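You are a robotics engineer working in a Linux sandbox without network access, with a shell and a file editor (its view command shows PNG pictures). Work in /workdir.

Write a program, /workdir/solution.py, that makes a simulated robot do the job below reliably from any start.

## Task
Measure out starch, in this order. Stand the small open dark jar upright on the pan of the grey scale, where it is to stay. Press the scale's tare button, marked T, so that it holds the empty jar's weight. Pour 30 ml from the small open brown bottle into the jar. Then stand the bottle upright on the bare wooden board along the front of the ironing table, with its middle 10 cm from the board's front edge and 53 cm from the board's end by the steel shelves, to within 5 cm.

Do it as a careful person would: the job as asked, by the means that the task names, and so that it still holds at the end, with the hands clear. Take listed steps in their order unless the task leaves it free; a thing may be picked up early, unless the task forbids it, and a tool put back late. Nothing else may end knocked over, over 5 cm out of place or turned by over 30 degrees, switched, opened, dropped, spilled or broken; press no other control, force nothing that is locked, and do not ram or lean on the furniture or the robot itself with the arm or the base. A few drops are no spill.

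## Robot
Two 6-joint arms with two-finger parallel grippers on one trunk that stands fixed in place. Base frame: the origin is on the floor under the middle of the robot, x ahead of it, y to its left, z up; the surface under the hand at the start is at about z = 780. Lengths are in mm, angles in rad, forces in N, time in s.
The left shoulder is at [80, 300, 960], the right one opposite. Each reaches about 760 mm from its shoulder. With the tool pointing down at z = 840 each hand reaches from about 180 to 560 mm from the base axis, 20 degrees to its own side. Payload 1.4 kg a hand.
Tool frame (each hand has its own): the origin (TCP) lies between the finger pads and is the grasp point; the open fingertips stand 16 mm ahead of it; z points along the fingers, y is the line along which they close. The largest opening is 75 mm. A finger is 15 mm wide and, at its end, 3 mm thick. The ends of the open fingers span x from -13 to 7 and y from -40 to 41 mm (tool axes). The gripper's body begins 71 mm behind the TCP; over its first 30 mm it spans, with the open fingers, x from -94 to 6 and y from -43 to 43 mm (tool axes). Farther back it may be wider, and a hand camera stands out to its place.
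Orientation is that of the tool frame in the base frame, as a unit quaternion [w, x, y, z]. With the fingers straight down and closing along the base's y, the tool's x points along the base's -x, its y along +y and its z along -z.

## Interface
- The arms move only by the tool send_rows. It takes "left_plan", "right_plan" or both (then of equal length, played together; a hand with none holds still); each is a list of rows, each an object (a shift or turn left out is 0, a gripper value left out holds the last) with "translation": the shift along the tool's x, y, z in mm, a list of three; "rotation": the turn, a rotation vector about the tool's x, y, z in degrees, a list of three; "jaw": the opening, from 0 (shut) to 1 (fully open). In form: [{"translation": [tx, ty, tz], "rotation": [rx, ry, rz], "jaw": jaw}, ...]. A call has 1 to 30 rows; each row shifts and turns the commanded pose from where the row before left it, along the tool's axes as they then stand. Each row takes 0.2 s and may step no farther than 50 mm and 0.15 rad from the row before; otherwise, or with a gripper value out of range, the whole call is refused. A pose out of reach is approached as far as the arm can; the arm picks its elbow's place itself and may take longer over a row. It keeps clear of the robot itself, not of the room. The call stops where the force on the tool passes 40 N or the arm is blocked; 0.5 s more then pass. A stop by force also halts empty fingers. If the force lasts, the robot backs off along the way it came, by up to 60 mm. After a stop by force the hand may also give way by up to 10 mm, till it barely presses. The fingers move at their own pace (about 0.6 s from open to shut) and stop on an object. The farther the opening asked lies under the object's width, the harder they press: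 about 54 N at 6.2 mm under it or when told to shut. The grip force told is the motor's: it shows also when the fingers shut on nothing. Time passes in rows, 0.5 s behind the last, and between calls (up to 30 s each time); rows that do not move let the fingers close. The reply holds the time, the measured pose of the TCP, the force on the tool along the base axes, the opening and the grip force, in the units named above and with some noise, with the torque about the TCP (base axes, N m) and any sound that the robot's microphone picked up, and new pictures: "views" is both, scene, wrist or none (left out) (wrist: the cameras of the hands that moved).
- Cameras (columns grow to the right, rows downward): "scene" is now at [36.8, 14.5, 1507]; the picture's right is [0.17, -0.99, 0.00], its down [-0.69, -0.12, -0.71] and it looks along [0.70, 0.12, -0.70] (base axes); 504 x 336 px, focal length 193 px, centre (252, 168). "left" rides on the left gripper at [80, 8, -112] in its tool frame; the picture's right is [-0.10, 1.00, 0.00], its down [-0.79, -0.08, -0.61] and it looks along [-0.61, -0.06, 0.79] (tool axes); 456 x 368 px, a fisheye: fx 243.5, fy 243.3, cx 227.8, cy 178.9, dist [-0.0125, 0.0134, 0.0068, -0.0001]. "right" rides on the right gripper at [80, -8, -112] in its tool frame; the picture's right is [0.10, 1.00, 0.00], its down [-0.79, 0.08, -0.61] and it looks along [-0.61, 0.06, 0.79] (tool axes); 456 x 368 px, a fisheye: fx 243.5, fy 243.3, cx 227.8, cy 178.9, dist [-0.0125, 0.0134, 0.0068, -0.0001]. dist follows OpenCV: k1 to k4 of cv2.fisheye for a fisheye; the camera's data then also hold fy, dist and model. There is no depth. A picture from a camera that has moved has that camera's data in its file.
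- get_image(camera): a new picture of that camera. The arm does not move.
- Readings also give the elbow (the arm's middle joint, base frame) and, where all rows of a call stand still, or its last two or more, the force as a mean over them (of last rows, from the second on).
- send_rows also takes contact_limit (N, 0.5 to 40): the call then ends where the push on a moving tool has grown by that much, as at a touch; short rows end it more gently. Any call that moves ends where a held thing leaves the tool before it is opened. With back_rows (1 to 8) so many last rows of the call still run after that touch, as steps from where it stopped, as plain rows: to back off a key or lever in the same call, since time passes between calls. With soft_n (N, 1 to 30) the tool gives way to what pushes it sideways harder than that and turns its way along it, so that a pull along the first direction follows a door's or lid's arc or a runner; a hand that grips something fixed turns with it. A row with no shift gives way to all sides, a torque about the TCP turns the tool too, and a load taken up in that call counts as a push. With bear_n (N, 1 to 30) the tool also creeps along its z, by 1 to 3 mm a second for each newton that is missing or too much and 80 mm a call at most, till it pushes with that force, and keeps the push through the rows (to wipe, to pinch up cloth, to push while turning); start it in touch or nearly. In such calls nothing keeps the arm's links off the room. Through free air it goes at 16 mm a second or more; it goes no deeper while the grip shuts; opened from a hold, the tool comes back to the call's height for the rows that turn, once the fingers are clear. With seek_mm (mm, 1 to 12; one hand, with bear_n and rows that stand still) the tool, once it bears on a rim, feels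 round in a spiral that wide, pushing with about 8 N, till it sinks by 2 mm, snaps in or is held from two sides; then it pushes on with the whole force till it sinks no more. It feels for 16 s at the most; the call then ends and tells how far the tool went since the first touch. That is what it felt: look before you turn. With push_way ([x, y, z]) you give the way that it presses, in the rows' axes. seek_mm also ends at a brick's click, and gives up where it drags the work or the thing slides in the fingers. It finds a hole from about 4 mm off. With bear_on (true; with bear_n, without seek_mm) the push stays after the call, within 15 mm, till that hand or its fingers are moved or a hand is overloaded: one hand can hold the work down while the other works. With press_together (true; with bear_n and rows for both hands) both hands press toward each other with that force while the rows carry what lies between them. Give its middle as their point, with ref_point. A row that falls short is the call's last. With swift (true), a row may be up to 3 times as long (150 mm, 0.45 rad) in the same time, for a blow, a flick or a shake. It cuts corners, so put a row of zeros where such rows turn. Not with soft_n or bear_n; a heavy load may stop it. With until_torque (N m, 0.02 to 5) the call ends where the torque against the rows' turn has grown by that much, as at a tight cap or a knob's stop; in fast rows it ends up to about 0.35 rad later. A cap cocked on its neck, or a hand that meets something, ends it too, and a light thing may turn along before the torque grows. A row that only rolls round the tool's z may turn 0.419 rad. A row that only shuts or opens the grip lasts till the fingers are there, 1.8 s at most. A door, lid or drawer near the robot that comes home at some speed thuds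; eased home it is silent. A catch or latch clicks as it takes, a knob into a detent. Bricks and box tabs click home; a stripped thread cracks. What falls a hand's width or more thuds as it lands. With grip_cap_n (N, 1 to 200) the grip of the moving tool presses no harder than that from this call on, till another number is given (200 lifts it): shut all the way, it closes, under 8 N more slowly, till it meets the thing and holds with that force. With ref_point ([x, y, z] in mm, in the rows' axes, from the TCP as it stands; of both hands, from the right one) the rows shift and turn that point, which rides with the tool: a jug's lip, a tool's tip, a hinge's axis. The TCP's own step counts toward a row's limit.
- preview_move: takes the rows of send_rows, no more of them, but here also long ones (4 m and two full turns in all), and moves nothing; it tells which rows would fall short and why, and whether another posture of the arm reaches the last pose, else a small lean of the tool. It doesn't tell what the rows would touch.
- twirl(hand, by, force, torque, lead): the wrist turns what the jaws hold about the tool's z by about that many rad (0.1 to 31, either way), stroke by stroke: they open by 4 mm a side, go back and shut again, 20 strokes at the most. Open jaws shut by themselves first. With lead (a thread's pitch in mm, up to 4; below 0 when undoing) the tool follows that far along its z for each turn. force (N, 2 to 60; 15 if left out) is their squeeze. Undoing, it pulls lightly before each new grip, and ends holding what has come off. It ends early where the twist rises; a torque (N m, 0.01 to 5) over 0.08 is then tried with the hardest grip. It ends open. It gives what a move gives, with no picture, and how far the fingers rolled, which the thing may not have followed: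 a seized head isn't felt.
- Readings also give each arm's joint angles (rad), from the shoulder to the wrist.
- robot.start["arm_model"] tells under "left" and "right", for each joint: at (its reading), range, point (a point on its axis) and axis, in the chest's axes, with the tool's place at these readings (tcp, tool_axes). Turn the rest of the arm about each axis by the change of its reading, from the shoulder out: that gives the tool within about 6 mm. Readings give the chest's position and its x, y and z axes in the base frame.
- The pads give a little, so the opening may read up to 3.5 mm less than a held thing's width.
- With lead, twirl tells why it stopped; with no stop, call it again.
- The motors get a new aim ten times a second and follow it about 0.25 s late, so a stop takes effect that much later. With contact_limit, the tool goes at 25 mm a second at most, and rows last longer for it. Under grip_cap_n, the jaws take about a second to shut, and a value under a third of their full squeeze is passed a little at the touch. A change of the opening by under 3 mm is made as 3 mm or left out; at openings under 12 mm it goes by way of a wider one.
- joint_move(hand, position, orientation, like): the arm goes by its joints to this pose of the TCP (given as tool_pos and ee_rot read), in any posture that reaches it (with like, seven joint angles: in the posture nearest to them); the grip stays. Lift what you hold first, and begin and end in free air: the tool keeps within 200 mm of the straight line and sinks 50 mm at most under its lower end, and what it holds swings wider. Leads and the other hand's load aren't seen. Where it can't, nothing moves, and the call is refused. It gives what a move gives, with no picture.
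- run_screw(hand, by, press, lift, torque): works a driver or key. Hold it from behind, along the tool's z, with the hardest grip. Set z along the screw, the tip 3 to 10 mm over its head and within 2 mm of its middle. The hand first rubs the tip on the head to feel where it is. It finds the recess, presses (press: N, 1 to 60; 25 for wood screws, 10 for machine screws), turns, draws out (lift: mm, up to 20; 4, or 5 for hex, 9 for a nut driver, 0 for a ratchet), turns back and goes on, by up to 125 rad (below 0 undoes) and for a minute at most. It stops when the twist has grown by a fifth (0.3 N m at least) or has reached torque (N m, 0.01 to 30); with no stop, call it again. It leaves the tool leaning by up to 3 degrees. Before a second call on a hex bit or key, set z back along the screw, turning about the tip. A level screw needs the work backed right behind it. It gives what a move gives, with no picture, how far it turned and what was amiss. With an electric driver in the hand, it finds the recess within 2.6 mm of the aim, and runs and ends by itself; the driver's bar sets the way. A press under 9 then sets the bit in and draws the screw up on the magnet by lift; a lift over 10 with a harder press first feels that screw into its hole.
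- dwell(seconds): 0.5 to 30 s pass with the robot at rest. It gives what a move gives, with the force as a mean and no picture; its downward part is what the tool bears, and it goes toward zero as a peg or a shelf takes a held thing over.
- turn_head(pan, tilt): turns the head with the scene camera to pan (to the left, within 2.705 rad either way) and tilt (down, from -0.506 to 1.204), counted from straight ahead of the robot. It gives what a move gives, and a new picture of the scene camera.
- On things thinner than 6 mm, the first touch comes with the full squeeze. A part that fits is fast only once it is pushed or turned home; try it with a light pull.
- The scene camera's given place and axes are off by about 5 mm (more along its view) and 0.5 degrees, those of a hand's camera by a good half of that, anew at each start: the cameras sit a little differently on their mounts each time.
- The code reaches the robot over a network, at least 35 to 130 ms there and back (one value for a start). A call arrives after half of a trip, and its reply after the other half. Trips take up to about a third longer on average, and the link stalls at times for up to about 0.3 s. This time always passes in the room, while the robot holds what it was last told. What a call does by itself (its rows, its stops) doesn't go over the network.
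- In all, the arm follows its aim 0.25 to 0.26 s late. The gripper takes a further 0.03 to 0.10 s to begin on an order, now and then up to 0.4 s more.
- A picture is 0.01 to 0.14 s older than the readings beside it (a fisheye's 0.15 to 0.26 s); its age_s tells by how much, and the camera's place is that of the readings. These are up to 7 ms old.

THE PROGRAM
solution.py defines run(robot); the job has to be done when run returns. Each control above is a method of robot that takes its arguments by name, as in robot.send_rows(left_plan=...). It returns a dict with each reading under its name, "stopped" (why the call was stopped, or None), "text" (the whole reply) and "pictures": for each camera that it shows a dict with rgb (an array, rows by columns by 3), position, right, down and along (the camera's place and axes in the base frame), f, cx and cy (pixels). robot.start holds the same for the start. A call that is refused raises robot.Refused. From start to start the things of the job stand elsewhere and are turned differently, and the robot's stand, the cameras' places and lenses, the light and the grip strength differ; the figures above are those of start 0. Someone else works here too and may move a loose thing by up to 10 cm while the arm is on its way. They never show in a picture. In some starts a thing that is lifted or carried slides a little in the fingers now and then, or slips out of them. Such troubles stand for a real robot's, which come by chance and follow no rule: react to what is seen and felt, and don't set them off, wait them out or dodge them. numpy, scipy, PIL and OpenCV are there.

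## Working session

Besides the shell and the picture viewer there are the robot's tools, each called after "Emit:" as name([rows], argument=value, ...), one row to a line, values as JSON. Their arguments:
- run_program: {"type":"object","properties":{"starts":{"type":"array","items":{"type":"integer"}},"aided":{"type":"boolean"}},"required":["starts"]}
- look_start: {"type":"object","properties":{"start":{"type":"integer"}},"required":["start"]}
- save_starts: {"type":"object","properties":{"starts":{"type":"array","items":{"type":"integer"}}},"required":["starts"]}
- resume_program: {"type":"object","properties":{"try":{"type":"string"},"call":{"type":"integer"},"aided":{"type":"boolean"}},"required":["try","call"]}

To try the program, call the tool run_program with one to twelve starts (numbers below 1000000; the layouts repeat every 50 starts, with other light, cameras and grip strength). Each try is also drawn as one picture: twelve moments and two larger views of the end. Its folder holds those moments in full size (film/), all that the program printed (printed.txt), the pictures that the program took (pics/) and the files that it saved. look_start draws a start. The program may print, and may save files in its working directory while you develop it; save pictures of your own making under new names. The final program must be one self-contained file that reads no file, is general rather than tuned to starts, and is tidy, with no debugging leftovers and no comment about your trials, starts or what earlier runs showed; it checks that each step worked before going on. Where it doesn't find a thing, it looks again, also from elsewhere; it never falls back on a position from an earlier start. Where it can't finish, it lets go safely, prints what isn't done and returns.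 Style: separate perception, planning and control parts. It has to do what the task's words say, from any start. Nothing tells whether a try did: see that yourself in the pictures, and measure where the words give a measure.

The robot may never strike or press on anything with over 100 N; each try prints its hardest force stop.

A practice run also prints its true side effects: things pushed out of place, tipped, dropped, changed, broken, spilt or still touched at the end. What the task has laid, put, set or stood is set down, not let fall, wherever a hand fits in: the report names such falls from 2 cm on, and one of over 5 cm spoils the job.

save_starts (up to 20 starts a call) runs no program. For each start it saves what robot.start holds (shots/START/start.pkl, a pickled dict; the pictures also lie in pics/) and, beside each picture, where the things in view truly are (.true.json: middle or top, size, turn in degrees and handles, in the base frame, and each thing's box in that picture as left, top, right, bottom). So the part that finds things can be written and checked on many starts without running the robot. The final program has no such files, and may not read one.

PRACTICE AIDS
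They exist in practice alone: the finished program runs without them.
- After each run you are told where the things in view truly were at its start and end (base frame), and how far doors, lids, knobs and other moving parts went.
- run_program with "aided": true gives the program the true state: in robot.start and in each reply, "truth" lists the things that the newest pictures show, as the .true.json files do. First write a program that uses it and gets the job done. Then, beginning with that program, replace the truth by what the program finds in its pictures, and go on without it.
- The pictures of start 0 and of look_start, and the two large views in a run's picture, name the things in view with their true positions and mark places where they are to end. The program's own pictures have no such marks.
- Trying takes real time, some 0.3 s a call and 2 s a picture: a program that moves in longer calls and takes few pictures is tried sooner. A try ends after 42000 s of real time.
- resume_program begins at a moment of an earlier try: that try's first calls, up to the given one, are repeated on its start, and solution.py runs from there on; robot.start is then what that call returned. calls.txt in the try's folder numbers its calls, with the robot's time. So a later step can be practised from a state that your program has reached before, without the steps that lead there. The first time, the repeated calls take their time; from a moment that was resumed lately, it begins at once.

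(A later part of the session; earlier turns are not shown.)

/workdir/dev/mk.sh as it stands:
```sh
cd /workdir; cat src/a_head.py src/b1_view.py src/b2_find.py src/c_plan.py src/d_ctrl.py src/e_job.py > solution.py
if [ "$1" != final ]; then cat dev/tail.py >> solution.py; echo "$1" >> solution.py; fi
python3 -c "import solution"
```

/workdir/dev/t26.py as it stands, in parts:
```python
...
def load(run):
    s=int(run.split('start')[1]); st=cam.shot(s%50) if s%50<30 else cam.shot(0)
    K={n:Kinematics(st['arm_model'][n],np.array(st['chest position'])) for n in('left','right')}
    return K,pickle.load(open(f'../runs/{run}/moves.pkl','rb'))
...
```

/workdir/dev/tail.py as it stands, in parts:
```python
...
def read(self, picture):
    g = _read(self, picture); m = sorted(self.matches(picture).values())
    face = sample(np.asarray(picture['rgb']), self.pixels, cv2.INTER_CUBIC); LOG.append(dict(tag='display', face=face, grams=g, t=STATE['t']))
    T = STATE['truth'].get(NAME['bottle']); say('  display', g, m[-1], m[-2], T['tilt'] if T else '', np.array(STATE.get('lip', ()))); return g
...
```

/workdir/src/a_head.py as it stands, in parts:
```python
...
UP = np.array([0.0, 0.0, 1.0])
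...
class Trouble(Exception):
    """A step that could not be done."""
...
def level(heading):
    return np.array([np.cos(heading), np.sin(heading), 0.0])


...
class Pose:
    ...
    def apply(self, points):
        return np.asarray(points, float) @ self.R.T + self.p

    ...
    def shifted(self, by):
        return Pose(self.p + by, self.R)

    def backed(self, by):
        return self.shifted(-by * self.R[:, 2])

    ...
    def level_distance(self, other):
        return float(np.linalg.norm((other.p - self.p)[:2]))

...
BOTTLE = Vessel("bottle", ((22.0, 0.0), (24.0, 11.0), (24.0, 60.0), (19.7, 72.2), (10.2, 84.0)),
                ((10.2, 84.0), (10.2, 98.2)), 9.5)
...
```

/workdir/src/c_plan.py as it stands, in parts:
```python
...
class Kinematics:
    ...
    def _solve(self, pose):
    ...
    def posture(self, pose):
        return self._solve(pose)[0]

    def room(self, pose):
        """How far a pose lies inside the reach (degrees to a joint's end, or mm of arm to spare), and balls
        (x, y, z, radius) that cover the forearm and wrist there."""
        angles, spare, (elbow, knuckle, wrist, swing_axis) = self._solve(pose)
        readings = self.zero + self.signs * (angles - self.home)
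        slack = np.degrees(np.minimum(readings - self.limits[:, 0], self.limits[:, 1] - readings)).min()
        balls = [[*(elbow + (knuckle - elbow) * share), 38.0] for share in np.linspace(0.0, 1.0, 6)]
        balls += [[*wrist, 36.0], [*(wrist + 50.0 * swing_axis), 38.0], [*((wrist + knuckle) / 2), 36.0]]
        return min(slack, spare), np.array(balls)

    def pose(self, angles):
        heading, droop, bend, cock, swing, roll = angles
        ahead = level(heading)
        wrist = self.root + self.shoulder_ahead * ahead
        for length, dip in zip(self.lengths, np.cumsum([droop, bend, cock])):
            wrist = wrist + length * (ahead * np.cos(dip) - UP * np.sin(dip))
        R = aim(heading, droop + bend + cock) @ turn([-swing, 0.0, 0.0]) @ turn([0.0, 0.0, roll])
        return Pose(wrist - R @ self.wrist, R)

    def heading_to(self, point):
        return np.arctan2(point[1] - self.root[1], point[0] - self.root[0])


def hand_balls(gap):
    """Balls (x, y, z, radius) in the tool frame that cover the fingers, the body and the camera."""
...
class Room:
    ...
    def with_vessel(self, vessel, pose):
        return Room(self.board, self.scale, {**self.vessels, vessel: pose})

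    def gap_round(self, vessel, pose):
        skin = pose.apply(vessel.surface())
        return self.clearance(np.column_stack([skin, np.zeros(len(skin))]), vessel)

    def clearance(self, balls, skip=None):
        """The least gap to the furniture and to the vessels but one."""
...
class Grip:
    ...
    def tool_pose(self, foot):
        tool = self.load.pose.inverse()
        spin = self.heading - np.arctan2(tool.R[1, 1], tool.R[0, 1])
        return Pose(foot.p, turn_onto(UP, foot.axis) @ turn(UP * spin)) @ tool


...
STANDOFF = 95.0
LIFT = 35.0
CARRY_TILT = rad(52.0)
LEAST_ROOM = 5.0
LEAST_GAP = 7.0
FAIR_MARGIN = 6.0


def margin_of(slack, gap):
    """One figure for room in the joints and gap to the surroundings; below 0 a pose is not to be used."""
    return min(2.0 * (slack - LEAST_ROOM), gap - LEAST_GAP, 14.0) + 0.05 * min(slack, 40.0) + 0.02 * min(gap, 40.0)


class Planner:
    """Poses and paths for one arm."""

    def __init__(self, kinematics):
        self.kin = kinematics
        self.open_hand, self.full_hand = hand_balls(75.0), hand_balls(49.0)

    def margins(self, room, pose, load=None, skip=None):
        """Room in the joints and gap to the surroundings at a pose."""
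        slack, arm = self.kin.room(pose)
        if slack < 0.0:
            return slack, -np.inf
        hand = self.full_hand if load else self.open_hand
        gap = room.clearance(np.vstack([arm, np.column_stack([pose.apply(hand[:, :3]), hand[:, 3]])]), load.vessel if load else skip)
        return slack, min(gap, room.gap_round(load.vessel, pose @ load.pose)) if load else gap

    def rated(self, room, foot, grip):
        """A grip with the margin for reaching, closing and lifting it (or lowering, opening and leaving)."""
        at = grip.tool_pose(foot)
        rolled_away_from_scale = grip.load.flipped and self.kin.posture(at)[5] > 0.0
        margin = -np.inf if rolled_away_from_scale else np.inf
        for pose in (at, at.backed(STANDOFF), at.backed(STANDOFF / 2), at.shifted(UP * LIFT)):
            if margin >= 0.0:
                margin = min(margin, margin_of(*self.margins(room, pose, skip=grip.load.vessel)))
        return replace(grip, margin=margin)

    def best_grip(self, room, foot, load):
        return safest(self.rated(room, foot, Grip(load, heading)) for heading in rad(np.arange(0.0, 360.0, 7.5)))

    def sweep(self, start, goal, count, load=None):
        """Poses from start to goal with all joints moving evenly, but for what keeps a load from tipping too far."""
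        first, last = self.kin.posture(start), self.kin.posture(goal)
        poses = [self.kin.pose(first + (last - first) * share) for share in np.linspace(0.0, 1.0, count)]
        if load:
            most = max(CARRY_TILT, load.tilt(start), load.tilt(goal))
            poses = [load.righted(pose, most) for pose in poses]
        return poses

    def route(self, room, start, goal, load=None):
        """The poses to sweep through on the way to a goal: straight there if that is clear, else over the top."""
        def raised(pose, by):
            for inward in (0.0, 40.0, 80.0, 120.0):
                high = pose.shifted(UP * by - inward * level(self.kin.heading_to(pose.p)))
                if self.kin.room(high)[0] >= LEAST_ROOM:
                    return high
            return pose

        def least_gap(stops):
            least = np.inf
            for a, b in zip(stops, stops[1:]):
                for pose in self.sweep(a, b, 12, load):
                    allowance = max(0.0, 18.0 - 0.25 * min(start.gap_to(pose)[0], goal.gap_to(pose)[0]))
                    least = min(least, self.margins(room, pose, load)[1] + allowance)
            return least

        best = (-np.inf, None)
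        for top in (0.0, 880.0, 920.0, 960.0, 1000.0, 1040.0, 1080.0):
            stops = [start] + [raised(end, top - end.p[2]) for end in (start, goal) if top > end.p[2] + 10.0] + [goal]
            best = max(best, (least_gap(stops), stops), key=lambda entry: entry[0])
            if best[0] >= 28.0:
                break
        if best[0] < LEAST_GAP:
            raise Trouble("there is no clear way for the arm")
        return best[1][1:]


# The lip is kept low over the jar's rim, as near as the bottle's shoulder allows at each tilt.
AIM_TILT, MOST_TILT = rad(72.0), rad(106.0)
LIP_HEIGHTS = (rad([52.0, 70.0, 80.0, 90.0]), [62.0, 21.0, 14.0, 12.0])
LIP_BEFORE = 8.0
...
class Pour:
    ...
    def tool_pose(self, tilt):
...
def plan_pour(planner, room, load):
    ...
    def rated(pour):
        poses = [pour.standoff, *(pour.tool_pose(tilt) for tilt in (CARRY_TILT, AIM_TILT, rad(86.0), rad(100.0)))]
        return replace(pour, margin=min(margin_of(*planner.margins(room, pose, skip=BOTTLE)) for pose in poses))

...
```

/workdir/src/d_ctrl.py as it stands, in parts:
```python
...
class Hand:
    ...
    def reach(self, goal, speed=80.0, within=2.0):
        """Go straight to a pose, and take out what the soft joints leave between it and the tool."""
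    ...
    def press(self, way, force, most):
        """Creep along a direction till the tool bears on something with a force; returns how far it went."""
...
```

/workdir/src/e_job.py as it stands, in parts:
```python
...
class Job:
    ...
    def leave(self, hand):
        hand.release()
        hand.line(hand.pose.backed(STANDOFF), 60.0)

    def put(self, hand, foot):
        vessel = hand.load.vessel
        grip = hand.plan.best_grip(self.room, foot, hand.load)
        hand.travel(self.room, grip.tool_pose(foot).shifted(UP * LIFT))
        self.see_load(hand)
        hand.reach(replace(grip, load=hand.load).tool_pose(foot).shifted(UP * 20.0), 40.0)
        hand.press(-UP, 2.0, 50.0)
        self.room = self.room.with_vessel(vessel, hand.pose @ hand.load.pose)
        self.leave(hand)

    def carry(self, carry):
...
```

Emit:
run_program(starts=[1,13,21,25], aided=true)

```text
start 1: the program ran to its end; ended at 258 s after 149 calls; force stops 0; side effects: none; picture: runs/012_start1/film.png
truly, at the start (base frame, mm): small dark jar middle [433.0, 31.0, 814.0], turned 6.0 degrees; laundry scale pan top [641.0, -156.0, 892.0], turned -95.0 degrees; laundry scale tare button middle [475.0, -201.0, 845.0], slid to -0.0 (shut 0.0, open 2.0); brown starch bottle middle [305.0, 196.0, 829.0], turned -133.0 degrees; bare front board top [410.0, 20.0, 780.0], turned -90.0 degrees; iron rest middle [610.0, 319.0, 793.0], turned -90.0 degrees; laundry scale middle [617.0, -153.0, 996.0], turned -95.0 degrees; small jar's cap middle [640.0, 129.0, 787.0], turned -90.0 degrees; starch bottle's cap middle [660.0, 29.0, 787.0], turned -90.0 degrees
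truly, at the end (base frame, mm): small dark jar middle [610.0, -165.0, 925.0], turned 51.0 degrees; laundry scale pan top [641.0, -156.0, 892.0], turned -95.0 degrees; laundry scale tare button middle [475.0, -201.0, 845.0], slid to -0.0 (shut 0.0, open 2.0); brown starch bottle middle [371.0, 119.0, 829.0], turned -123.0 degrees; bare front board top [410.0, 20.0, 780.0], turned -90.0 degrees; iron rest middle [610.0, 319.0, 793.0], turned -90.0 degrees
truly, parts that move: laundry scale tare button slides from 0 (shut) to 2 (open) mm: -0 at the start, -0 to 2 on the way, -0 at the end
[134 218s] The scale shows 30 g of starch.

start 13: the program ran to its end; ended at 272 s after 155 calls; force stops 0; side effects: none; picture: runs/012_start13/film.png
truly, at the start (base frame, mm): small dark jar middle [568.0, 149.0, 814.0], turned -174.0 degrees; laundry scale pan top [691.0, -156.0, 893.0], turned -95.0 degrees; laundry scale tare button middle [525.0, -202.0, 845.0], slid to -0.0 (shut 0.0, open 2.0); brown starch bottle middle [440.0, 256.0, 829.0], turned 150.0 degrees; bare front board top [460.0, 20.0, 780.0], turned -90.0 degrees; iron rest middle [660.0, 412.0, 793.0], turned -90.0 degrees; small jar's cap middle [690.0, 222.0, 787.0], turned -90.0 degrees; laundry scale middle [667.0, -153.0, 997.0], turned -95.0 degrees; starch bottle's cap middle [710.0, 122.0, 787.0], turned -90.0 degrees
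truly, at the end (base frame, mm): small dark jar middle [612.0, -202.0, 923.0], turned 121.0 degrees; laundry scale pan top [691.0, -155.0, 893.0], turned -95.0 degrees; laundry scale tare button middle [525.0, -202.0, 845.0], slid to -0.0 (shut 0.0, open 2.0); brown starch bottle middle [418.0, 117.0, 829.0], turned 127.0 degrees; bare front board top [460.0, 20.0, 780.0], turned -90.0 degrees; iron rest middle [660.0, 412.0, 793.0], turned -90.0 degrees
truly, parts that move: laundry scale tare button slides from 0 (shut) to 2 (open) mm: -0 at the start, -0 to 2 on the way, -0 at the end
[137 231s] The scale shows 30 g of starch.

start 21: the program ran to its end; ended at 45 s after 21 calls; force stops 0; side effects: pin jar is still touched; picture: runs/012_start21/film.png
truly, at the start (base frame, mm): small dark jar middle [417.0, -51.0, 814.0], turned 162.0 degrees; laundry scale pan top [634.0, -192.0, 892.0], turned -94.0 degrees; laundry scale tare button middle [469.0, -242.0, 845.0], slid to -0.0 (shut 0.0, open 2.0); brown starch bottle middle [316.0, 214.0, 829.0], turned 38.0 degrees; bare front board top [410.0, -30.0, 780.0], turned -90.0 degrees; iron rest middle [610.0, 356.0, 793.0], turned -90.0 degrees; laundry scale middle [610.0, -191.0, 996.0], turned -94.0 degrees; small jar's cap middle [640.0, 166.0, 787.0], turned -90.0 degrees; starch bottle's cap middle [660.0, 66.0, 787.0], turned -90.0 degrees
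truly, at the end (base frame, mm): small dark jar middle [418.0, -46.0, 850.0], turned 163.0 degrees; laundry scale pan top [634.0, -193.0, 892.0], turned -94.0 degrees; laundry scale tare button middle [468.0, -242.0, 845.0], slid to -0.0 (shut 0.0, open 2.0); brown starch bottle middle [316.0, 214.0, 829.0], turned 38.0 degrees; bare front board top [410.0, -30.0, 780.0], turned -90.0 degrees; laundry scale middle [610.0, -191.0, 996.0], turned -94.0 degrees; starch bottle's cap middle [660.0, 66.0, 787.0], turned -90.0 degrees; small jar's cap middle [640.0, 166.0, 787.0], turned -90.0 degrees; iron rest middle [610.0, 356.0, 793.0], turned -90.0 degrees; maroon wrap middle [855.0, -166.0, 847.0], its own corners [[764.0, 16.0, 832.0], [766.0, -343.0, 831.0], [761.0, -343.0, 832.0], [771.0, 12.0, 843.0]], 24% lying open; green scarf middle [853.0, -166.0, 831.0], its own corners [[760.0, 14.0, 819.0], [741.0, -350.0, 808.0], [758.0, -337.0, 816.0], [766.0, 12.0, 824.0]], 24% lying open
truly, parts that move: laundry scale tare button slides from 0 (shut) to 2 (open) mm: -0 at the start, -0 to -0 on the way, -0 at the end
[21 45s] Trouble: there is no clear way for the arm.
[21 45s] Trouble: there is no clear way for the arm.
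[21 45s] Trouble: there is no clear way for the arm.
[21 45s] Trouble: there is no clear way for the arm.
[21 45s] Trouble: there is no clear way for the arm.
[21 45s] Trouble: there is no clear way for the arm.
[21 45s] Trouble: there is no clear way for the arm.
[21 45s] Trouble: there is no clear way for the arm.
[21 45s] Trouble: there is no clear way for the arm.
[21 45s] Trouble: there is no clear way for the arm.
[21 45s] Trouble: there is no clear way for the arm.
[21 45s] Trouble: there is no clear way for the arm.
[21 45s] Trouble: there is no clear way for the arm.
[21 45s] Trouble: there is no clear way for the arm.
[21 45s] Trouble: there is no clear way for the arm.
[21 45s] Trouble: there is no clear way for the arm.
[21 45s] Trouble: there is no clear way for the arm.
[21 45s] Trouble: there is no clear way for the arm.
[21 45s] Trouble: there is no clear way for the arm.
[21 45s] Trouble: there is no clear way for the arm.
[21 45s] Not done: stand the jar on the pan.
[21 45s] Not done: tare the scale.
[21 45s] Not done: pour the starch.
[21 45s] Not done: stand the bottle on the board.

start 25: the program ran to its end; ended at 342 s after 198 calls; force stops 0; side effects: none; picture: runs/012_start25/film.png
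truly, at the start (base frame, mm): small dark jar middle [466.0, 60.0, 814.0], turned -19.0 degrees; laundry scale pan top [591.0, -156.0, 893.0], turned -95.0 degrees; laundry scale tare button middle [425.0, -202.0, 845.0], slid to -0.0 (shut 0.0, open 2.0); brown starch bottle middle [310.0, 228.0, 829.0], turned 127.0 degrees; bare front board top [360.0, 20.0, 780.0], turned -90.0 degrees; iron rest middle [560.0, 361.0, 793.0], turned -90.0 degrees; laundry scale middle [567.0, -153.0, 997.0], turned -95.0 degrees; small jar's cap middle [590.0, 171.0, 787.0], turned -90.0 degrees; starch bottle's cap middle [610.0, 71.0, 787.0], turned -90.0 degrees; iron's heat dial middle [601.0, -695.0, 838.0], turned to 0.0 degrees (shut 0.0, open 270.0); green scarf middle [804.0, -130.0, 834.0], its own corners [[723.0, 50.0, 819.0], [696.0, -315.0, 809.0], [713.0, -302.0, 817.0], [728.0, 46.0, 825.0]], 22% lying open; maroon wrap middle [810.0, -131.0, 851.0], its own corners [[725.0, 50.0, 832.0], [720.0, -309.0, 832.0], [716.0, -308.0, 834.0], [733.0, 47.0, 844.0]], 23% lying open; iron middle [611.0, -684.0, 840.0], turned 50.0 degrees
truly, at the end (base frame, mm): small dark jar middle [572.0, -144.0, 926.0], turned -57.0 degrees; laundry scale pan top [591.0, -155.0, 893.0], turned -95.0 degrees; laundry scale tare button middle [425.0, -202.0, 845.0], slid to -0.0 (shut 0.0, open 2.0); brown starch bottle middle [327.0, 127.0, 829.0], turned 125.0 degrees; bare front board top [360.0, 20.0, 780.0], turned -90.0 degrees; iron rest middle [560.0, 361.0, 793.0], turned -90.0 degrees; laundry scale middle [567.0, -153.0, 997.0], turned -95.0 degrees
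truly, parts that move: laundry scale tare button slides from 0 (shut) to 2 (open) mm: -0 at the start, -0 to 2 on the way, -0 at the end; iron's heat dial turns from 0 (shut) to 270 (open) degrees: 0 at the start, 0 to 0 on the way, 0 at the end
[160 264s] The scale shows 30 g of starch.
```

```bash
cd /workdir && head -30 runs/012_start21/log.txt | cut -c1-200;  for s in 1 13 25; do echo == $s; grep -E "display|lip" runs/012_start$s/log.txt | tail -n +3 | grep -v "display 0 .* 7[0-9] " | cut -c1-120; done; grep reach runs/012_start13/log.txt | cut -c1-120
```

```text
   4   10.6 survey
   5   11.8   find board 0.57 [266.3 591.6 780. ]
   6   15.3   find board 0.49 [266.9 591.3 780. ]
   6   15.3   find scale 0.73 [ 627.4 -194.3  894.7]
   6   15.3   find jar 0.82 [416.  -55.7 780. ]
   6   15.3   find bottle 0.49 [314.2 209.  780. ]
   6   15.3   find bottle 0.50 [314.2 209.  780. ]
   6   15.3   truth #0 (array([417., -51., 814.]), 0) (array([316., 214., 829.]), 0) goal [363.2  60.6 780. ]
   6   15.3 stand_jar
   6   15.3 pick right m6
   8   30.9     reach r [359.5 -40.6 896.9] [[0, 2, 0]]
   9   30.9   look #1 jar 0.77 mid [435.8 -64.6 806.6] d [ 19.5 -11.1  -7.3] lean [0.5 3.8] (array([417., -51., 814.]), 0)
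  10   33.0     reach r [380.  -43.9 888.8] [[1, 0, 3]]
  12   36.1     reach r [409.4 -54.5 849.7] [[0, -1, 3], [1, -1, -1]]
  13   36.1   look #2 jar 0.73 mid [432.4 -62.5 807.4] d [-3.9  2.   0.7] lean [1.1 3.9] (array([417., -51., 814.]), 0)
  15   39.3     reach r [432.5 -61.9 815.3] [[-2, 1, -2], [1, 1, -2]]
  16   39.3   look #3 jar 0.69 mid [431.3 -60.9 808.1] d [-1.2  1.8  0.8] lean [1.4 3.6] (array([417., -51., 814.]), 0)
  17   40.4     reach r [431.5 -60.4 816.1] [[1, -1, 0]]
  20   45.0     reach r [434.2 -54.8 853.8] [[-3, -4, -4], [0, -1, 1]]
  21   45.0   held #4 jar 0.58 mid [ 8.  -0.3  8.1] top [-11.9   0.5 -19.5] ang -35.7 at [433.2 -56.6 843.7] (array([418., -46., 850.]), 0)
  21   45.0 put right [ 612.9 -203.4  894. ]
  21   45.0 ## Trouble: there is no clear way for the arm.
  21   45.0 put right [410.  80. 780.]
  21   45.0 ## Trouble: there is no clear way for the arm.
  21   45.0 put right [410.  80. 780.]
  21   45.0 ## Trouble: there is no clear way for the arm.
  21   45.0 put right [410.  80. 780.]
  21   45.0 ## Trouble: there is no clear way for the arm.
  21   45.0 put right [410.  80. 780.]
  21   45.0 ## Trouble: there is no clear way for the arm.
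== 1
 118  203.8   display 0 0.95 0.91 80 [80.4 -7.6  0.5 14. ]
 119  204.6   display 0 0.95 0.91 81 [81.5 -9.1  0.2 13.1]
 120  205.3   display 0 0.95 0.91 84 [84.3 -7.6  0.2 13.4]
 121  206.1   display 0 0.95 0.91 85 [85.7 -7.6 -0.5 12. ]
 122  206.9   display 0 0.95 0.91 88 [88.5 -8.3  1.1 13.4]
 123  207.7   display 10 0.94 0.91 89 [89.7 -7.9 -0.3 12.5]
 124  208.6   display 10 0.94 0.91 90 [90.8 -8.8  0.1 12.7]
 125  209.5   display 15 0.94 0.91 91 [91.2 -8.7 -0.4 11.7]
 126  210.3   display 20 0.94 0.92 91 [91.2 -7.7  0.  11.3]
 127  211.1   display 20 0.94 0.92 92 [92.4 -8.5  0.8 13. ]
 128  211.9   display 25 0.94 0.92 92 [92.3 -7.5 -0.6 12. ]
 129  212.7   display 25 0.94 0.92 93 [93.  -7.8 -0.5 12.7]
 130  213.5   display 25 0.94 0.92 93 [93.5 -8.   0.4 13.5]
 131  214.3   display 30 0.95 0.92 94 [93.9 -8.3  0.4 13.9]
 132  215.8   lip [80.4 -9.1 -0.6 11.3] [93.9 -7.5  1.1 14. ]
 134  218.4   display 30 0.95 0.92 72 []
== 13
 121  215.1   display 0 0.94 0.88 80 [80.3 -7.5  0.5 16.5]
 122  215.9   display 0 0.94 0.88 82 [81.9 -8.6  0.6 11.3]
 123  216.9   display 0 0.94 0.88 84 [84.1 -7.7 -0.7 10.7]
 124  217.8   display 0 0.94 0.88 86 [85.7 -8.   0.3 13.4]
 125  218.7   display 0 0.94 0.88 88 [88.  -7.4  0.3 12.3]
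 126  219.5   display 10 0.93 0.88 90 [90.2 -8.   0.1 12.9]
 127  220.4   display 15 0.92 0.87 91 [90.6 -7.6 -0.2 12.4]
 128  221.3   display 15 0.92 0.88 91 [90.9 -8.5  0.7 13.5]
 129  222.1   display 20 0.94 0.89 92 [91.8 -8.6 -0.3 12. ]
 130  223.0   display 20 0.94 0.89 92 [91.7 -8.3 -0.1 11.6]
 131  223.8   display 25 0.93 0.88 92 [92.4 -8.   0.2 12. ]
 132  224.7   display 25 0.93 0.89 93 [93.3 -8.8  0.3 12.5]
 133  225.6   display 25 0.93 0.89 93 [93.3 -7.4  0.3 13. ]
 134  226.4   display 30 0.94 0.89 94 [94.1 -7.5 -0.2 11.1]
 135  228.1   lip [80.3 -8.8 -0.7 10.7] [94.1 -7.4  0.7 16.5]
 137  230.7   display 30 0.94 0.89 72 []
== 25
 145  250.2   display 0 0.96 0.90 80 [81.9 -8.2 -0.5 14.2]
 146  251.1   display 0 0.96 0.90 82 [84.  -8.  -0.6 11.7]
 147  251.9   display 0 0.96 0.90 84 [86.2 -8.6  0.6 13.4]
 148  252.7   display 0 0.96 0.90 86 [88.  -7.9 -0.4 12.6]
 149  253.4   display 0 0.96 0.90 88 [89.7 -7.9  0.4 11.4]
 150  254.2   display 10 0.95 0.92 91 [92.  -7.9  0.8 12.3]
 151  255.0   display 15 0.94 0.92 91 [92.6 -7.9  0.  12.3]
 152  255.8   display 20 0.96 0.92 91 [93.  -8.  -0.6 12.9]
 153  256.6   display 20 0.96 0.92 92 [93.6 -8.3  0.4 13.6]
 154  257.4   display 25 0.96 0.92 93 [94.1 -7.5  0.3 12. ]
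 155  258.1   display 25 0.96 0.92 93 [94.7 -8.6  0.2 12. ]
 156  258.9   display 25 0.96 0.92 94 [95.1 -8.6 -0.1 11.7]
 157  259.7   display 30 0.96 0.92 94 [95.3 -8.4 -0.2 12.5]
 158  261.3   lip [80.  -8.6 -0.6 11.4] [95.3 -7.4  0.8 14.5]
 160  263.8   display 30 0.96 0.92 70 []
  10   32.5     reach r [500.8 110.2 881.8] [[1, -1, -2]]
  12   34.6     reach r [506.9 117.5 889.8] [[-3, 1, -2]]
  14   37.9     reach r [539.8 138.8 858.8] [[0, 2, 1], [0, 0, 0]]
  16   40.3     reach r [569.6 154.  831. ] [[1, 1, 1]]
  19   44.0     reach r [567.2 151.5 832.2] [[-1, -4, -9], [1, 0, 2]]
  22   48.7     reach r [568.5 151.2 869.5] [[-1, -1, -7], [0, 0, -1]]
  26   60.2     reach r [ 613.8 -202.4  968.4] []
  31   65.2     reach r [ 613.9 -202.8  953.1] [[1, 0, 6], [-1, 0, -4], [1, -1, -2], [1, 0, 0]]
  36   78.2     reach r [ 280. -440. 1030.] []
  40   87.9     reach r [ 470.2 -201.8  922.1] []
  45   93.6     reach r [ 487.7 -195.5  899.4] [[-1, 0, -2], [3, 1, 0], [-1, 0, 1]]
  48   96.7     reach r [ 500.9 -196.5  878.4] [[-2, 1, 0], [0, 0, 0]]
  54  106.6     reach r [ 500.9 -196.5  878.4] [[10, -1, -13], [0, -2, -3], [1, -1, 1]]
  58  114.7     reach r [ 280. -440. 1030.] []
  61  124.7     reach l [412.9 292.2 910.3] []
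  63  126.0     reach l [422.4 284.9 910.3] [[-2, -1, -2]]
  65  129.1     reach l [434.6 264.1 866.5] [[3, 1, 3], [0, 0, -1]]
  67  131.7     reach l [443.1 249.1 829.5] [[-1, 1, 0]]
  68  131.7     reach l [442.1 250.1 830.5] []
  71  136.8     reach l [443.2 249.1 864.9] [[-3, 0, -3], [0, 0, 1]]
  74  141.9     reach l [410.5  81.8 862.2] [[1, 0, -1]]
  77  145.1     reach l [411.3  81.8 847.4] [[1, -1, 2], [0, -1, -1]]
  82  159.3     reach l [ 280.  440. 1030.] []
  89  175.9     reach r [354.7 105.4 897.9] [[0, 2, 4], [1, 2, 2]]
  91  177.3     reach r [350.1 107.3 898.6] [[1, -2, -1]]
  93  180.3     reach r [378.1  97.9 858.3] [[-3, 3, 4], [1, 0, -1]]
  95  182.9     reach r [405.4  87.7 823.9] [[-1, -1, 0]]
  98  185.1     reach r [405.8  86.6 826.6] [[0, -1, -3], [1, 0, 0]]
 101  189.8     reach r [406.7  86.1 862. ] [[-1, -2, -6], [1, 1, 1]]
 105  198.8     reach r [ 593.7 -169.6 1040.9] [[1, 0, 0]]
 108  202.7     reach r [ 611.4 -147.5  998.9] [[-1, -2, -2]]
 111  206.6     reach r [ 609.7 -142.1  982.4] [[1, 2, -2]]
 114  210.2     reach r [ 608.  -141.8  975.2] [[1, 1, 0]]
 116  210.2     reach r [ 607.7 -142.5  975.3] []
 141  243.8     reach r [409.5 116.2 859.7] [[1, 2, -1]]
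 144  247.0     reach r [410.4 115.8 848.4] [[-1, 1, 2], [0, 1, 1]]
 154  270.2     reach r [ 280. -440. 1030.] [[-1, -1, -4], [1, 0, 2]]
```

View /workdir/runs/012_start21/film.png

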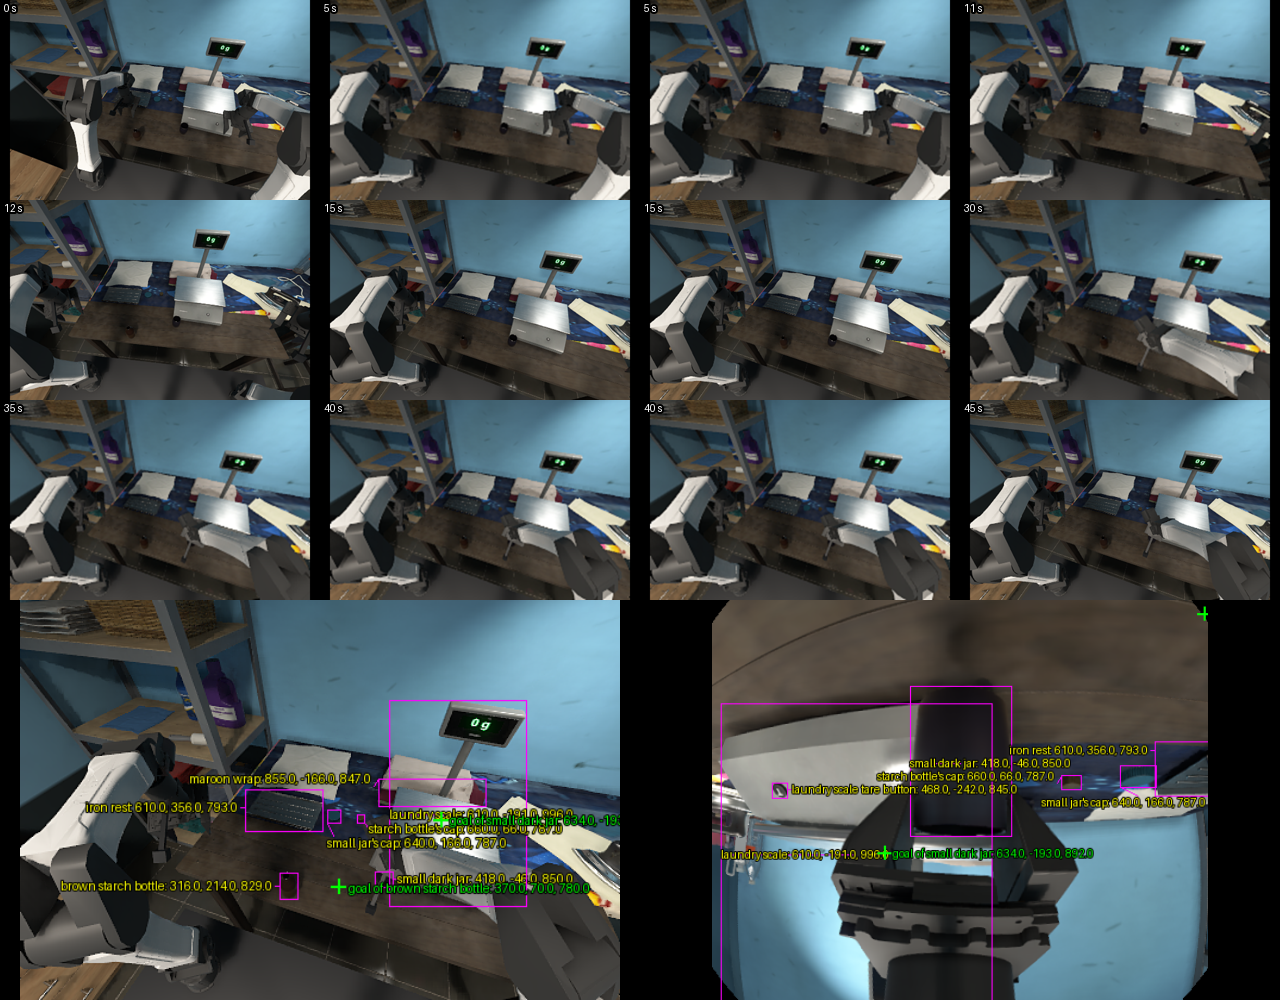

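```bash
cd /workdir && python3 - <<'EOF'
p='src/c_plan.py'; s=open(p).read()
old=s[s.index("def margin_of"):s.index("    def best_grip")]
s=s.replace(old,'''class Planner:
    """Poses and paths for one arm."""

    def __init__(self, kinematics):
        self.kin = kinematics
        self.open_hand, self.full_hand = hand_balls(75.0), hand_balls(49.0)

    def gap(self, room, pose, load=None, skip=None):
        """How near the arm, the hand and its load come to the surroundings at a pose."""
        hand = self.full_hand if load else self.open_hand
        balls = np.vstack([self.kin.balls(pose), np.column_stack([pose.apply(hand[:, :3]), hand[:, 3]])])
        if load:
            return min(room.clearance(balls, load.vessel), room.gap_round(load.vessel, pose @ load.pose))
        return room.clearance(balls, skip)

    def margin(self, room, pose, skip, spare=0.0):
        """One figure for slack in the joints and gap to the surroundings; below 0 a pose is not to be used."""
        slack = self.kin.slack(pose)
        if slack < LEAST_SLACK:
            return -np.inf
        gap = self.gap(room, pose, skip=skip) - spare
        return min(2.0 * (slack - LEAST_SLACK), gap - LEAST_GAP, 14.0) + 0.05 * min(slack, 40.0) + 0.02 * min(gap, 40.0)

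    def rated(self, room, foot, grip):
        """A grip with the margin for reaching, closing and lifting it (or lowering, opening and leaving).

        The first pose is reached before the hand's camera has looked, so it needs more room."""
        at = grip.tool_pose(foot)
        rolled_away_from_scale = grip.load.flipped and self.kin.posture(at)[5] > 0.0
        margin = -np.inf if rolled_away_from_scale else np.inf
        for pose, spare in ((at, 0.0), (at.backed(STANDOFF), 12.0), (at.backed(STANDOFF / 2), 0.0), (at.shifted(UP * LIFT), 0.0)):
            if margin >= 0.0:
                margin = min(margin, self.margin(room, pose, grip.load.vessel, spare))
        return replace(grip, margin=margin)

''')
old=s[s.index("    def route(self"):s.index("# The lip is kept low")]
s=s.replace(old,'''    def route(self, room, start, goal, load=None):
        """The poses to sweep through on the way to a goal: straight there if that is clear, else over the top.

        Near its ends the way may be as tight as the ends themselves are."""
        def raised(pose, by):
            for inward in (0.0, 40.0, 80.0, 120.0):
                high = pose.shifted(UP * by - inward * level(self.kin.heading_to(pose.p)))
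                if self.kin.slack(high) >= LEAST_SLACK:
                    return high
            return pose

        def gap_at(pose):
            if self.kin.slack(pose) < -3.0:
                return -np.inf
            allowance = max(short * max(1.0 - end.level_distance(pose) / 80.0, 0.0) for end, short in ends)
            return self.gap(room, pose, load) + allowance

        ends = [(end, max(WIDE_GAP + 4.0 - self.gap(room, end, load), 0.0)) for end in (start, goal)]
        best = (-np.inf, None)
        for top in (0.0, 880.0, 920.0, 960.0, 1000.0, 1040.0, 1080.0):
            stops = [start] + [raised(end, top - end.p[2]) for end in (start, goal) if top > end.p[2] + 10.0] + [goal]
            least = min(gap_at(pose) for a, b in zip(stops, stops[1:]) for pose in self.sweep(a, b, 14, load))
            best = max(best, (least, stops), key=lambda entry: entry[0])
            if least >= WIDE_GAP:
                break
        if best[0] < LEAST_GAP:
            raise Trouble("there is no clear way for the arm")
        return best[1][1:]


''')
old=s[s.index("    def room(self, pose)"):s.index("    def pose(self, angles)")]
s=s.replace(old,'''    def slack(self, pose):
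        """How far a pose lies inside the reach: degrees to a joint's end, or mm of arm to spare."""
        angles, spare, _ = self._solve(pose)
        readings = self.zero + self.signs * (angles - self.home)
        return min(np.degrees(np.minimum(readings - self.limits[:, 0], self.limits[:, 1] - readings)).min(), spare)

    def balls(self, pose):
        """Balls (x, y, z, radius) that cover the forearm and the wrist."""
        elbow, knuckle, wrist, swing_axis = self._solve(pose)[2]
        forearm = [[*(elbow + (knuckle - elbow) * share), 38.0] for share in np.linspace(0.0, 1.0, 6)]
        return np.array([*forearm, [*wrist, 36.0], [*(wrist + 50.0 * swing_axis), 38.0], [*((wrist + knuckle) / 2), 36.0]])

''')
s=s.replace("LEAST_ROOM = 5.0\nLEAST_GAP = 7.0\n","LEAST_SLACK = 5.0\nLEAST_GAP, WIDE_GAP = 7.0, 32.0\n")
s=s.replace("min(margin_of(*planner.margins(room, pose, skip=BOTTLE)) for pose in poses)","min(planner.margin(room, pose, BOTTLE) for pose in poses)")
open(p,'w').write(s)

p='src/e_job.py'; s=open(p).read()
s=s.replace('''        hand.reach(replace(grip, load=hand.load).tool_pose(foot).shifted(UP * 20.0), 40.0)
        hand.press(-UP, 2.0, 50.0)
        self.room = self.room.with_vessel(vessel, hand.pose @ hand.load.pose)
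        self.leave(hand)
''','''        hand.reach(replace(grip, load=hand.load).tool_pose(foot).shifted(UP * 22.0), 40.0, within=3.5)
        self.set_down(hand)

    def set_down(self, hand):
        """Lower the load by touch and let go of it."""
        hand.press(-UP, 2.0, 70.0)
        self.room = self.room.with_vessel(hand.load.vessel, hand.pose @ hand.load.pose)
        self.leave(hand)
''')
s=s.replace('''        vessel = hand.load.vessel
        grip = hand.plan.best_grip(self.room, foot, hand.load)
''','''        grip = hand.plan.best_grip(self.room, foot, hand.load)
''')
open(p,'w').write(s)
EOF
cd dev; (python3 t22.py 0 > j0.txt &  python3 t22.py 1 > j1.txt; wait); cat j0.txt j1.txt | sort -n | grep "NOWAY\|FAIL\|^21\|m[0-9] "; cd ..; sh dev/mk.sh
```

```text
21 pan-14 j:r p52 m7 ->(619,-201) m17 b:l p60 m16 ->(410,80) m17 b:r p52 m16 pour -40 -90 m15 2 rest 10 2 2s
```

```bash
cd /workdir && ls && ls src dev && wc -l src/* && cat dev/mk.sh && cat src/a_head.py
```

```text
dev
pics
runs
shots
solution.py
src
start0
tools_show.py
v
dev:
a_head_old.py
base0.py
c_plan_old.py
cam.py
common.py
d_ctrl_old.py
disp.py
fits.pkl
j.txt
j0.txt
j1.txt
kin.py
kin2.py
lm.py
mk.sh
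mk2.sh
model0.py
mont.py
ov.py
pv.py
t1.py
t10.py
t11.py
t12.py
t13.py
t14.py
t15.py
t16.py
t17.py
t18.py
t19.py
t2.py
t20.py
t21.py
t22.py
t23.py
t24.py
t25.py
t26.py
t27.py
t3.py
t4.py
t5.py
t6.py
t7.py
t8.py
t9.py
tail.py
x1.py
x2.py
x3.py
zoom.py

src:
a_head.py
b1_view.py
b2_find.py
c_plan.py
d_ctrl.py
e_job.py
  170 src/a_head.py
  197 src/b1_view.py
  168 src/b2_find.py
  429 src/c_plan.py
  124 src/d_ctrl.py
  270 src/e_job.py
 1358 total
cd /workdir; cat src/a_head.py src/b1_view.py src/b2_find.py src/c_plan.py src/d_ctrl.py src/e_job.py > solution.py
if [ "$1" != final ]; then cat dev/tail.py >> solution.py; echo "$1" >> solution.py; fi
python3 -c "import solution"
"""Measure out starch: jar on the scale, tare, pour 30 ml, bottle to its place on the board.

Lengths are in mm, angles in rad unless a name says otherwise.  The file has four parts:
shared geometry, perception, planning and control; the job itself is at the end.
"""
from dataclasses import dataclass, replace

import cv2
import numpy as np
from scipy import ndimage
from scipy.optimize import least_squares
from scipy.spatial.transform import Rotation

rad = np.radians
UP = np.array([0.0, 0.0, 1.0])
TABLE_Z = 780.0


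class Trouble(Exception):
    """A step that could not be done."""


# ======================================================================================
# Geometry shared by all parts
# ======================================================================================

def unit(v):
    return v / np.maximum(np.linalg.norm(v, axis=-1, keepdims=True), 1e-12)


def turn(vector):
    return Rotation.from_rotvec(vector).as_matrix()


def turn_vector(matrix):
    return Rotation.from_matrix(matrix).as_rotvec()


def angle_between(a, b):
    return float(np.arccos(np.clip(unit(a) @ unit(b), -1.0, 1.0)))


def turn_onto(a, b):
    """The shortest turn that takes direction a to direction b."""
    return turn(unit(np.cross(a, b)) * angle_between(a, b))


def level(heading):
    return np.array([np.cos(heading), np.sin(heading), 0.0])


@dataclass(frozen=True)
class Pose:
    p: np.ndarray
    R: np.ndarray

    def __matmul__(self, other):
        return Pose(self.p + self.R @ other.p, self.R @ other.R)

    def inverse(self):
        return Pose(-self.R.T @ self.p, self.R.T)

    def apply(self, points):
        return np.asarray(points, float) @ self.R.T + self.p

    def local(self, points):
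        return (np.asarray(points, float) - self.p) @ self.R

    def shifted(self, by):
        return Pose(self.p + by, self.R)

    def backed(self, by):
        return self.shifted(-by * self.R[:, 2])

    def toward(self, other, share):
        return Pose(self.p + share * (other.p - self.p), self.R @ turn(share * turn_vector(self.R.T @ other.R)))

    def gap_to(self, other):
        """Distance and angle to another pose."""
        return np.linalg.norm(other.p - self.p), np.linalg.norm(turn_vector(self.R.T @ other.R))

    def level_distance(self, other):
        return float(np.linalg.norm((other.p - self.p)[:2]))

    @property
    def axis(self):
        return self.R[:, 2]


def standing(x, y, z=TABLE_Z):
    return Pose(np.array([x, y, z], float), np.eye(3))


def aim(heading, pitch):
    """Tool axes with the fingers pitched down from a heading, closing level, the camera below."""
    z = level(heading) * np.cos(pitch) - UP * np.sin(pitch)
    y = np.cross(UP, level(heading))
    return np.column_stack([np.cross(y, z), y, z])


@dataclass(frozen=True)
class Vessel:
    """An open solid of revolution; its pose has the origin in the middle of its foot.

    Body and neck are convex, each given as (radius, height) from below; bore is the neck's inner radius."""
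    name: str
    body: tuple
    neck: tuple
    bore: float

    @property
    def height(self):
        return self.neck[-1][1]

    @property
    def radius(self):
        return max(r for r, _ in self.body)

    @property
    def mouth(self):
        return self.neck[-1][0]

    def surface(self):
        return rings(self.body + self.neck, 12)


def rings(profile, count):
    """Points on level circles round the z axis, for each (radius, height)."""
    angles = np.arange(count) * 2 * np.pi / count
    around = np.column_stack([np.cos(angles), np.sin(angles), np.zeros(count)])
    return np.concatenate([around * r + UP * z for r, z in profile])


JAR = Vessel("jar", ((24.4, 0.0), (25.0, 5.0), (25.0, 47.2), (22.3, 52.5)), ((22.3, 52.5), (22.3, 68.0)), 21.2)
BOTTLE = Vessel("bottle", ((22.0, 0.0), (24.0, 11.0), (24.0, 60.0), (19.7, 72.2), (10.2, 84.0)),
                ((10.2, 84.0), (10.2, 98.2)), 9.5)

# The scale's frame: origin in the middle of the pan's top, x to the back, z square to the pan.
PAN_HALF = np.array([112.0, 157.0])
BODY_FRONT, BODY_HALF = -200.0, 148.0
PAN_HEIGHT = 114.0
TARE_AT = np.array([-164.0, -60.0, -39.0])
TARE_PUSH = unit(np.array([0.51, 0.0, -0.86]))
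TARE_RADIUS = 9.2
DISPLAY_AT = np.array([147.0, 0.0, 262.0])
DISPLAY_UP = unit(np.array([0.11, 0.0, 1.0]))


@dataclass(frozen=True)
class Board:
    """The bare board; its frame has the origin at the front corner by the shelves and x to the back."""
    pose: Pose
    depth = 285.0
    length = 1260.0

    def spot(self, from_front, from_end):
        return self.pose.apply([from_front, -from_end, 0.0])


FINGERTIP = np.array([-2.0, 0.0, 16.0])


def finger_outline(gap, side):
    """Corners of one finger in the tool frame: a wedge from the palm to the tip."""
    inner = side * gap / 2
    return np.array([[x, inner + side * y, z] for x, y, z in (
        (7, 0, 16), (-13, 0, 16), (7, 3, 16), (-13, 3, 16),
        (6, 0, -70), (6, 25, -70), (-95, 0, -70), (-95, 25, -70))], float)
```

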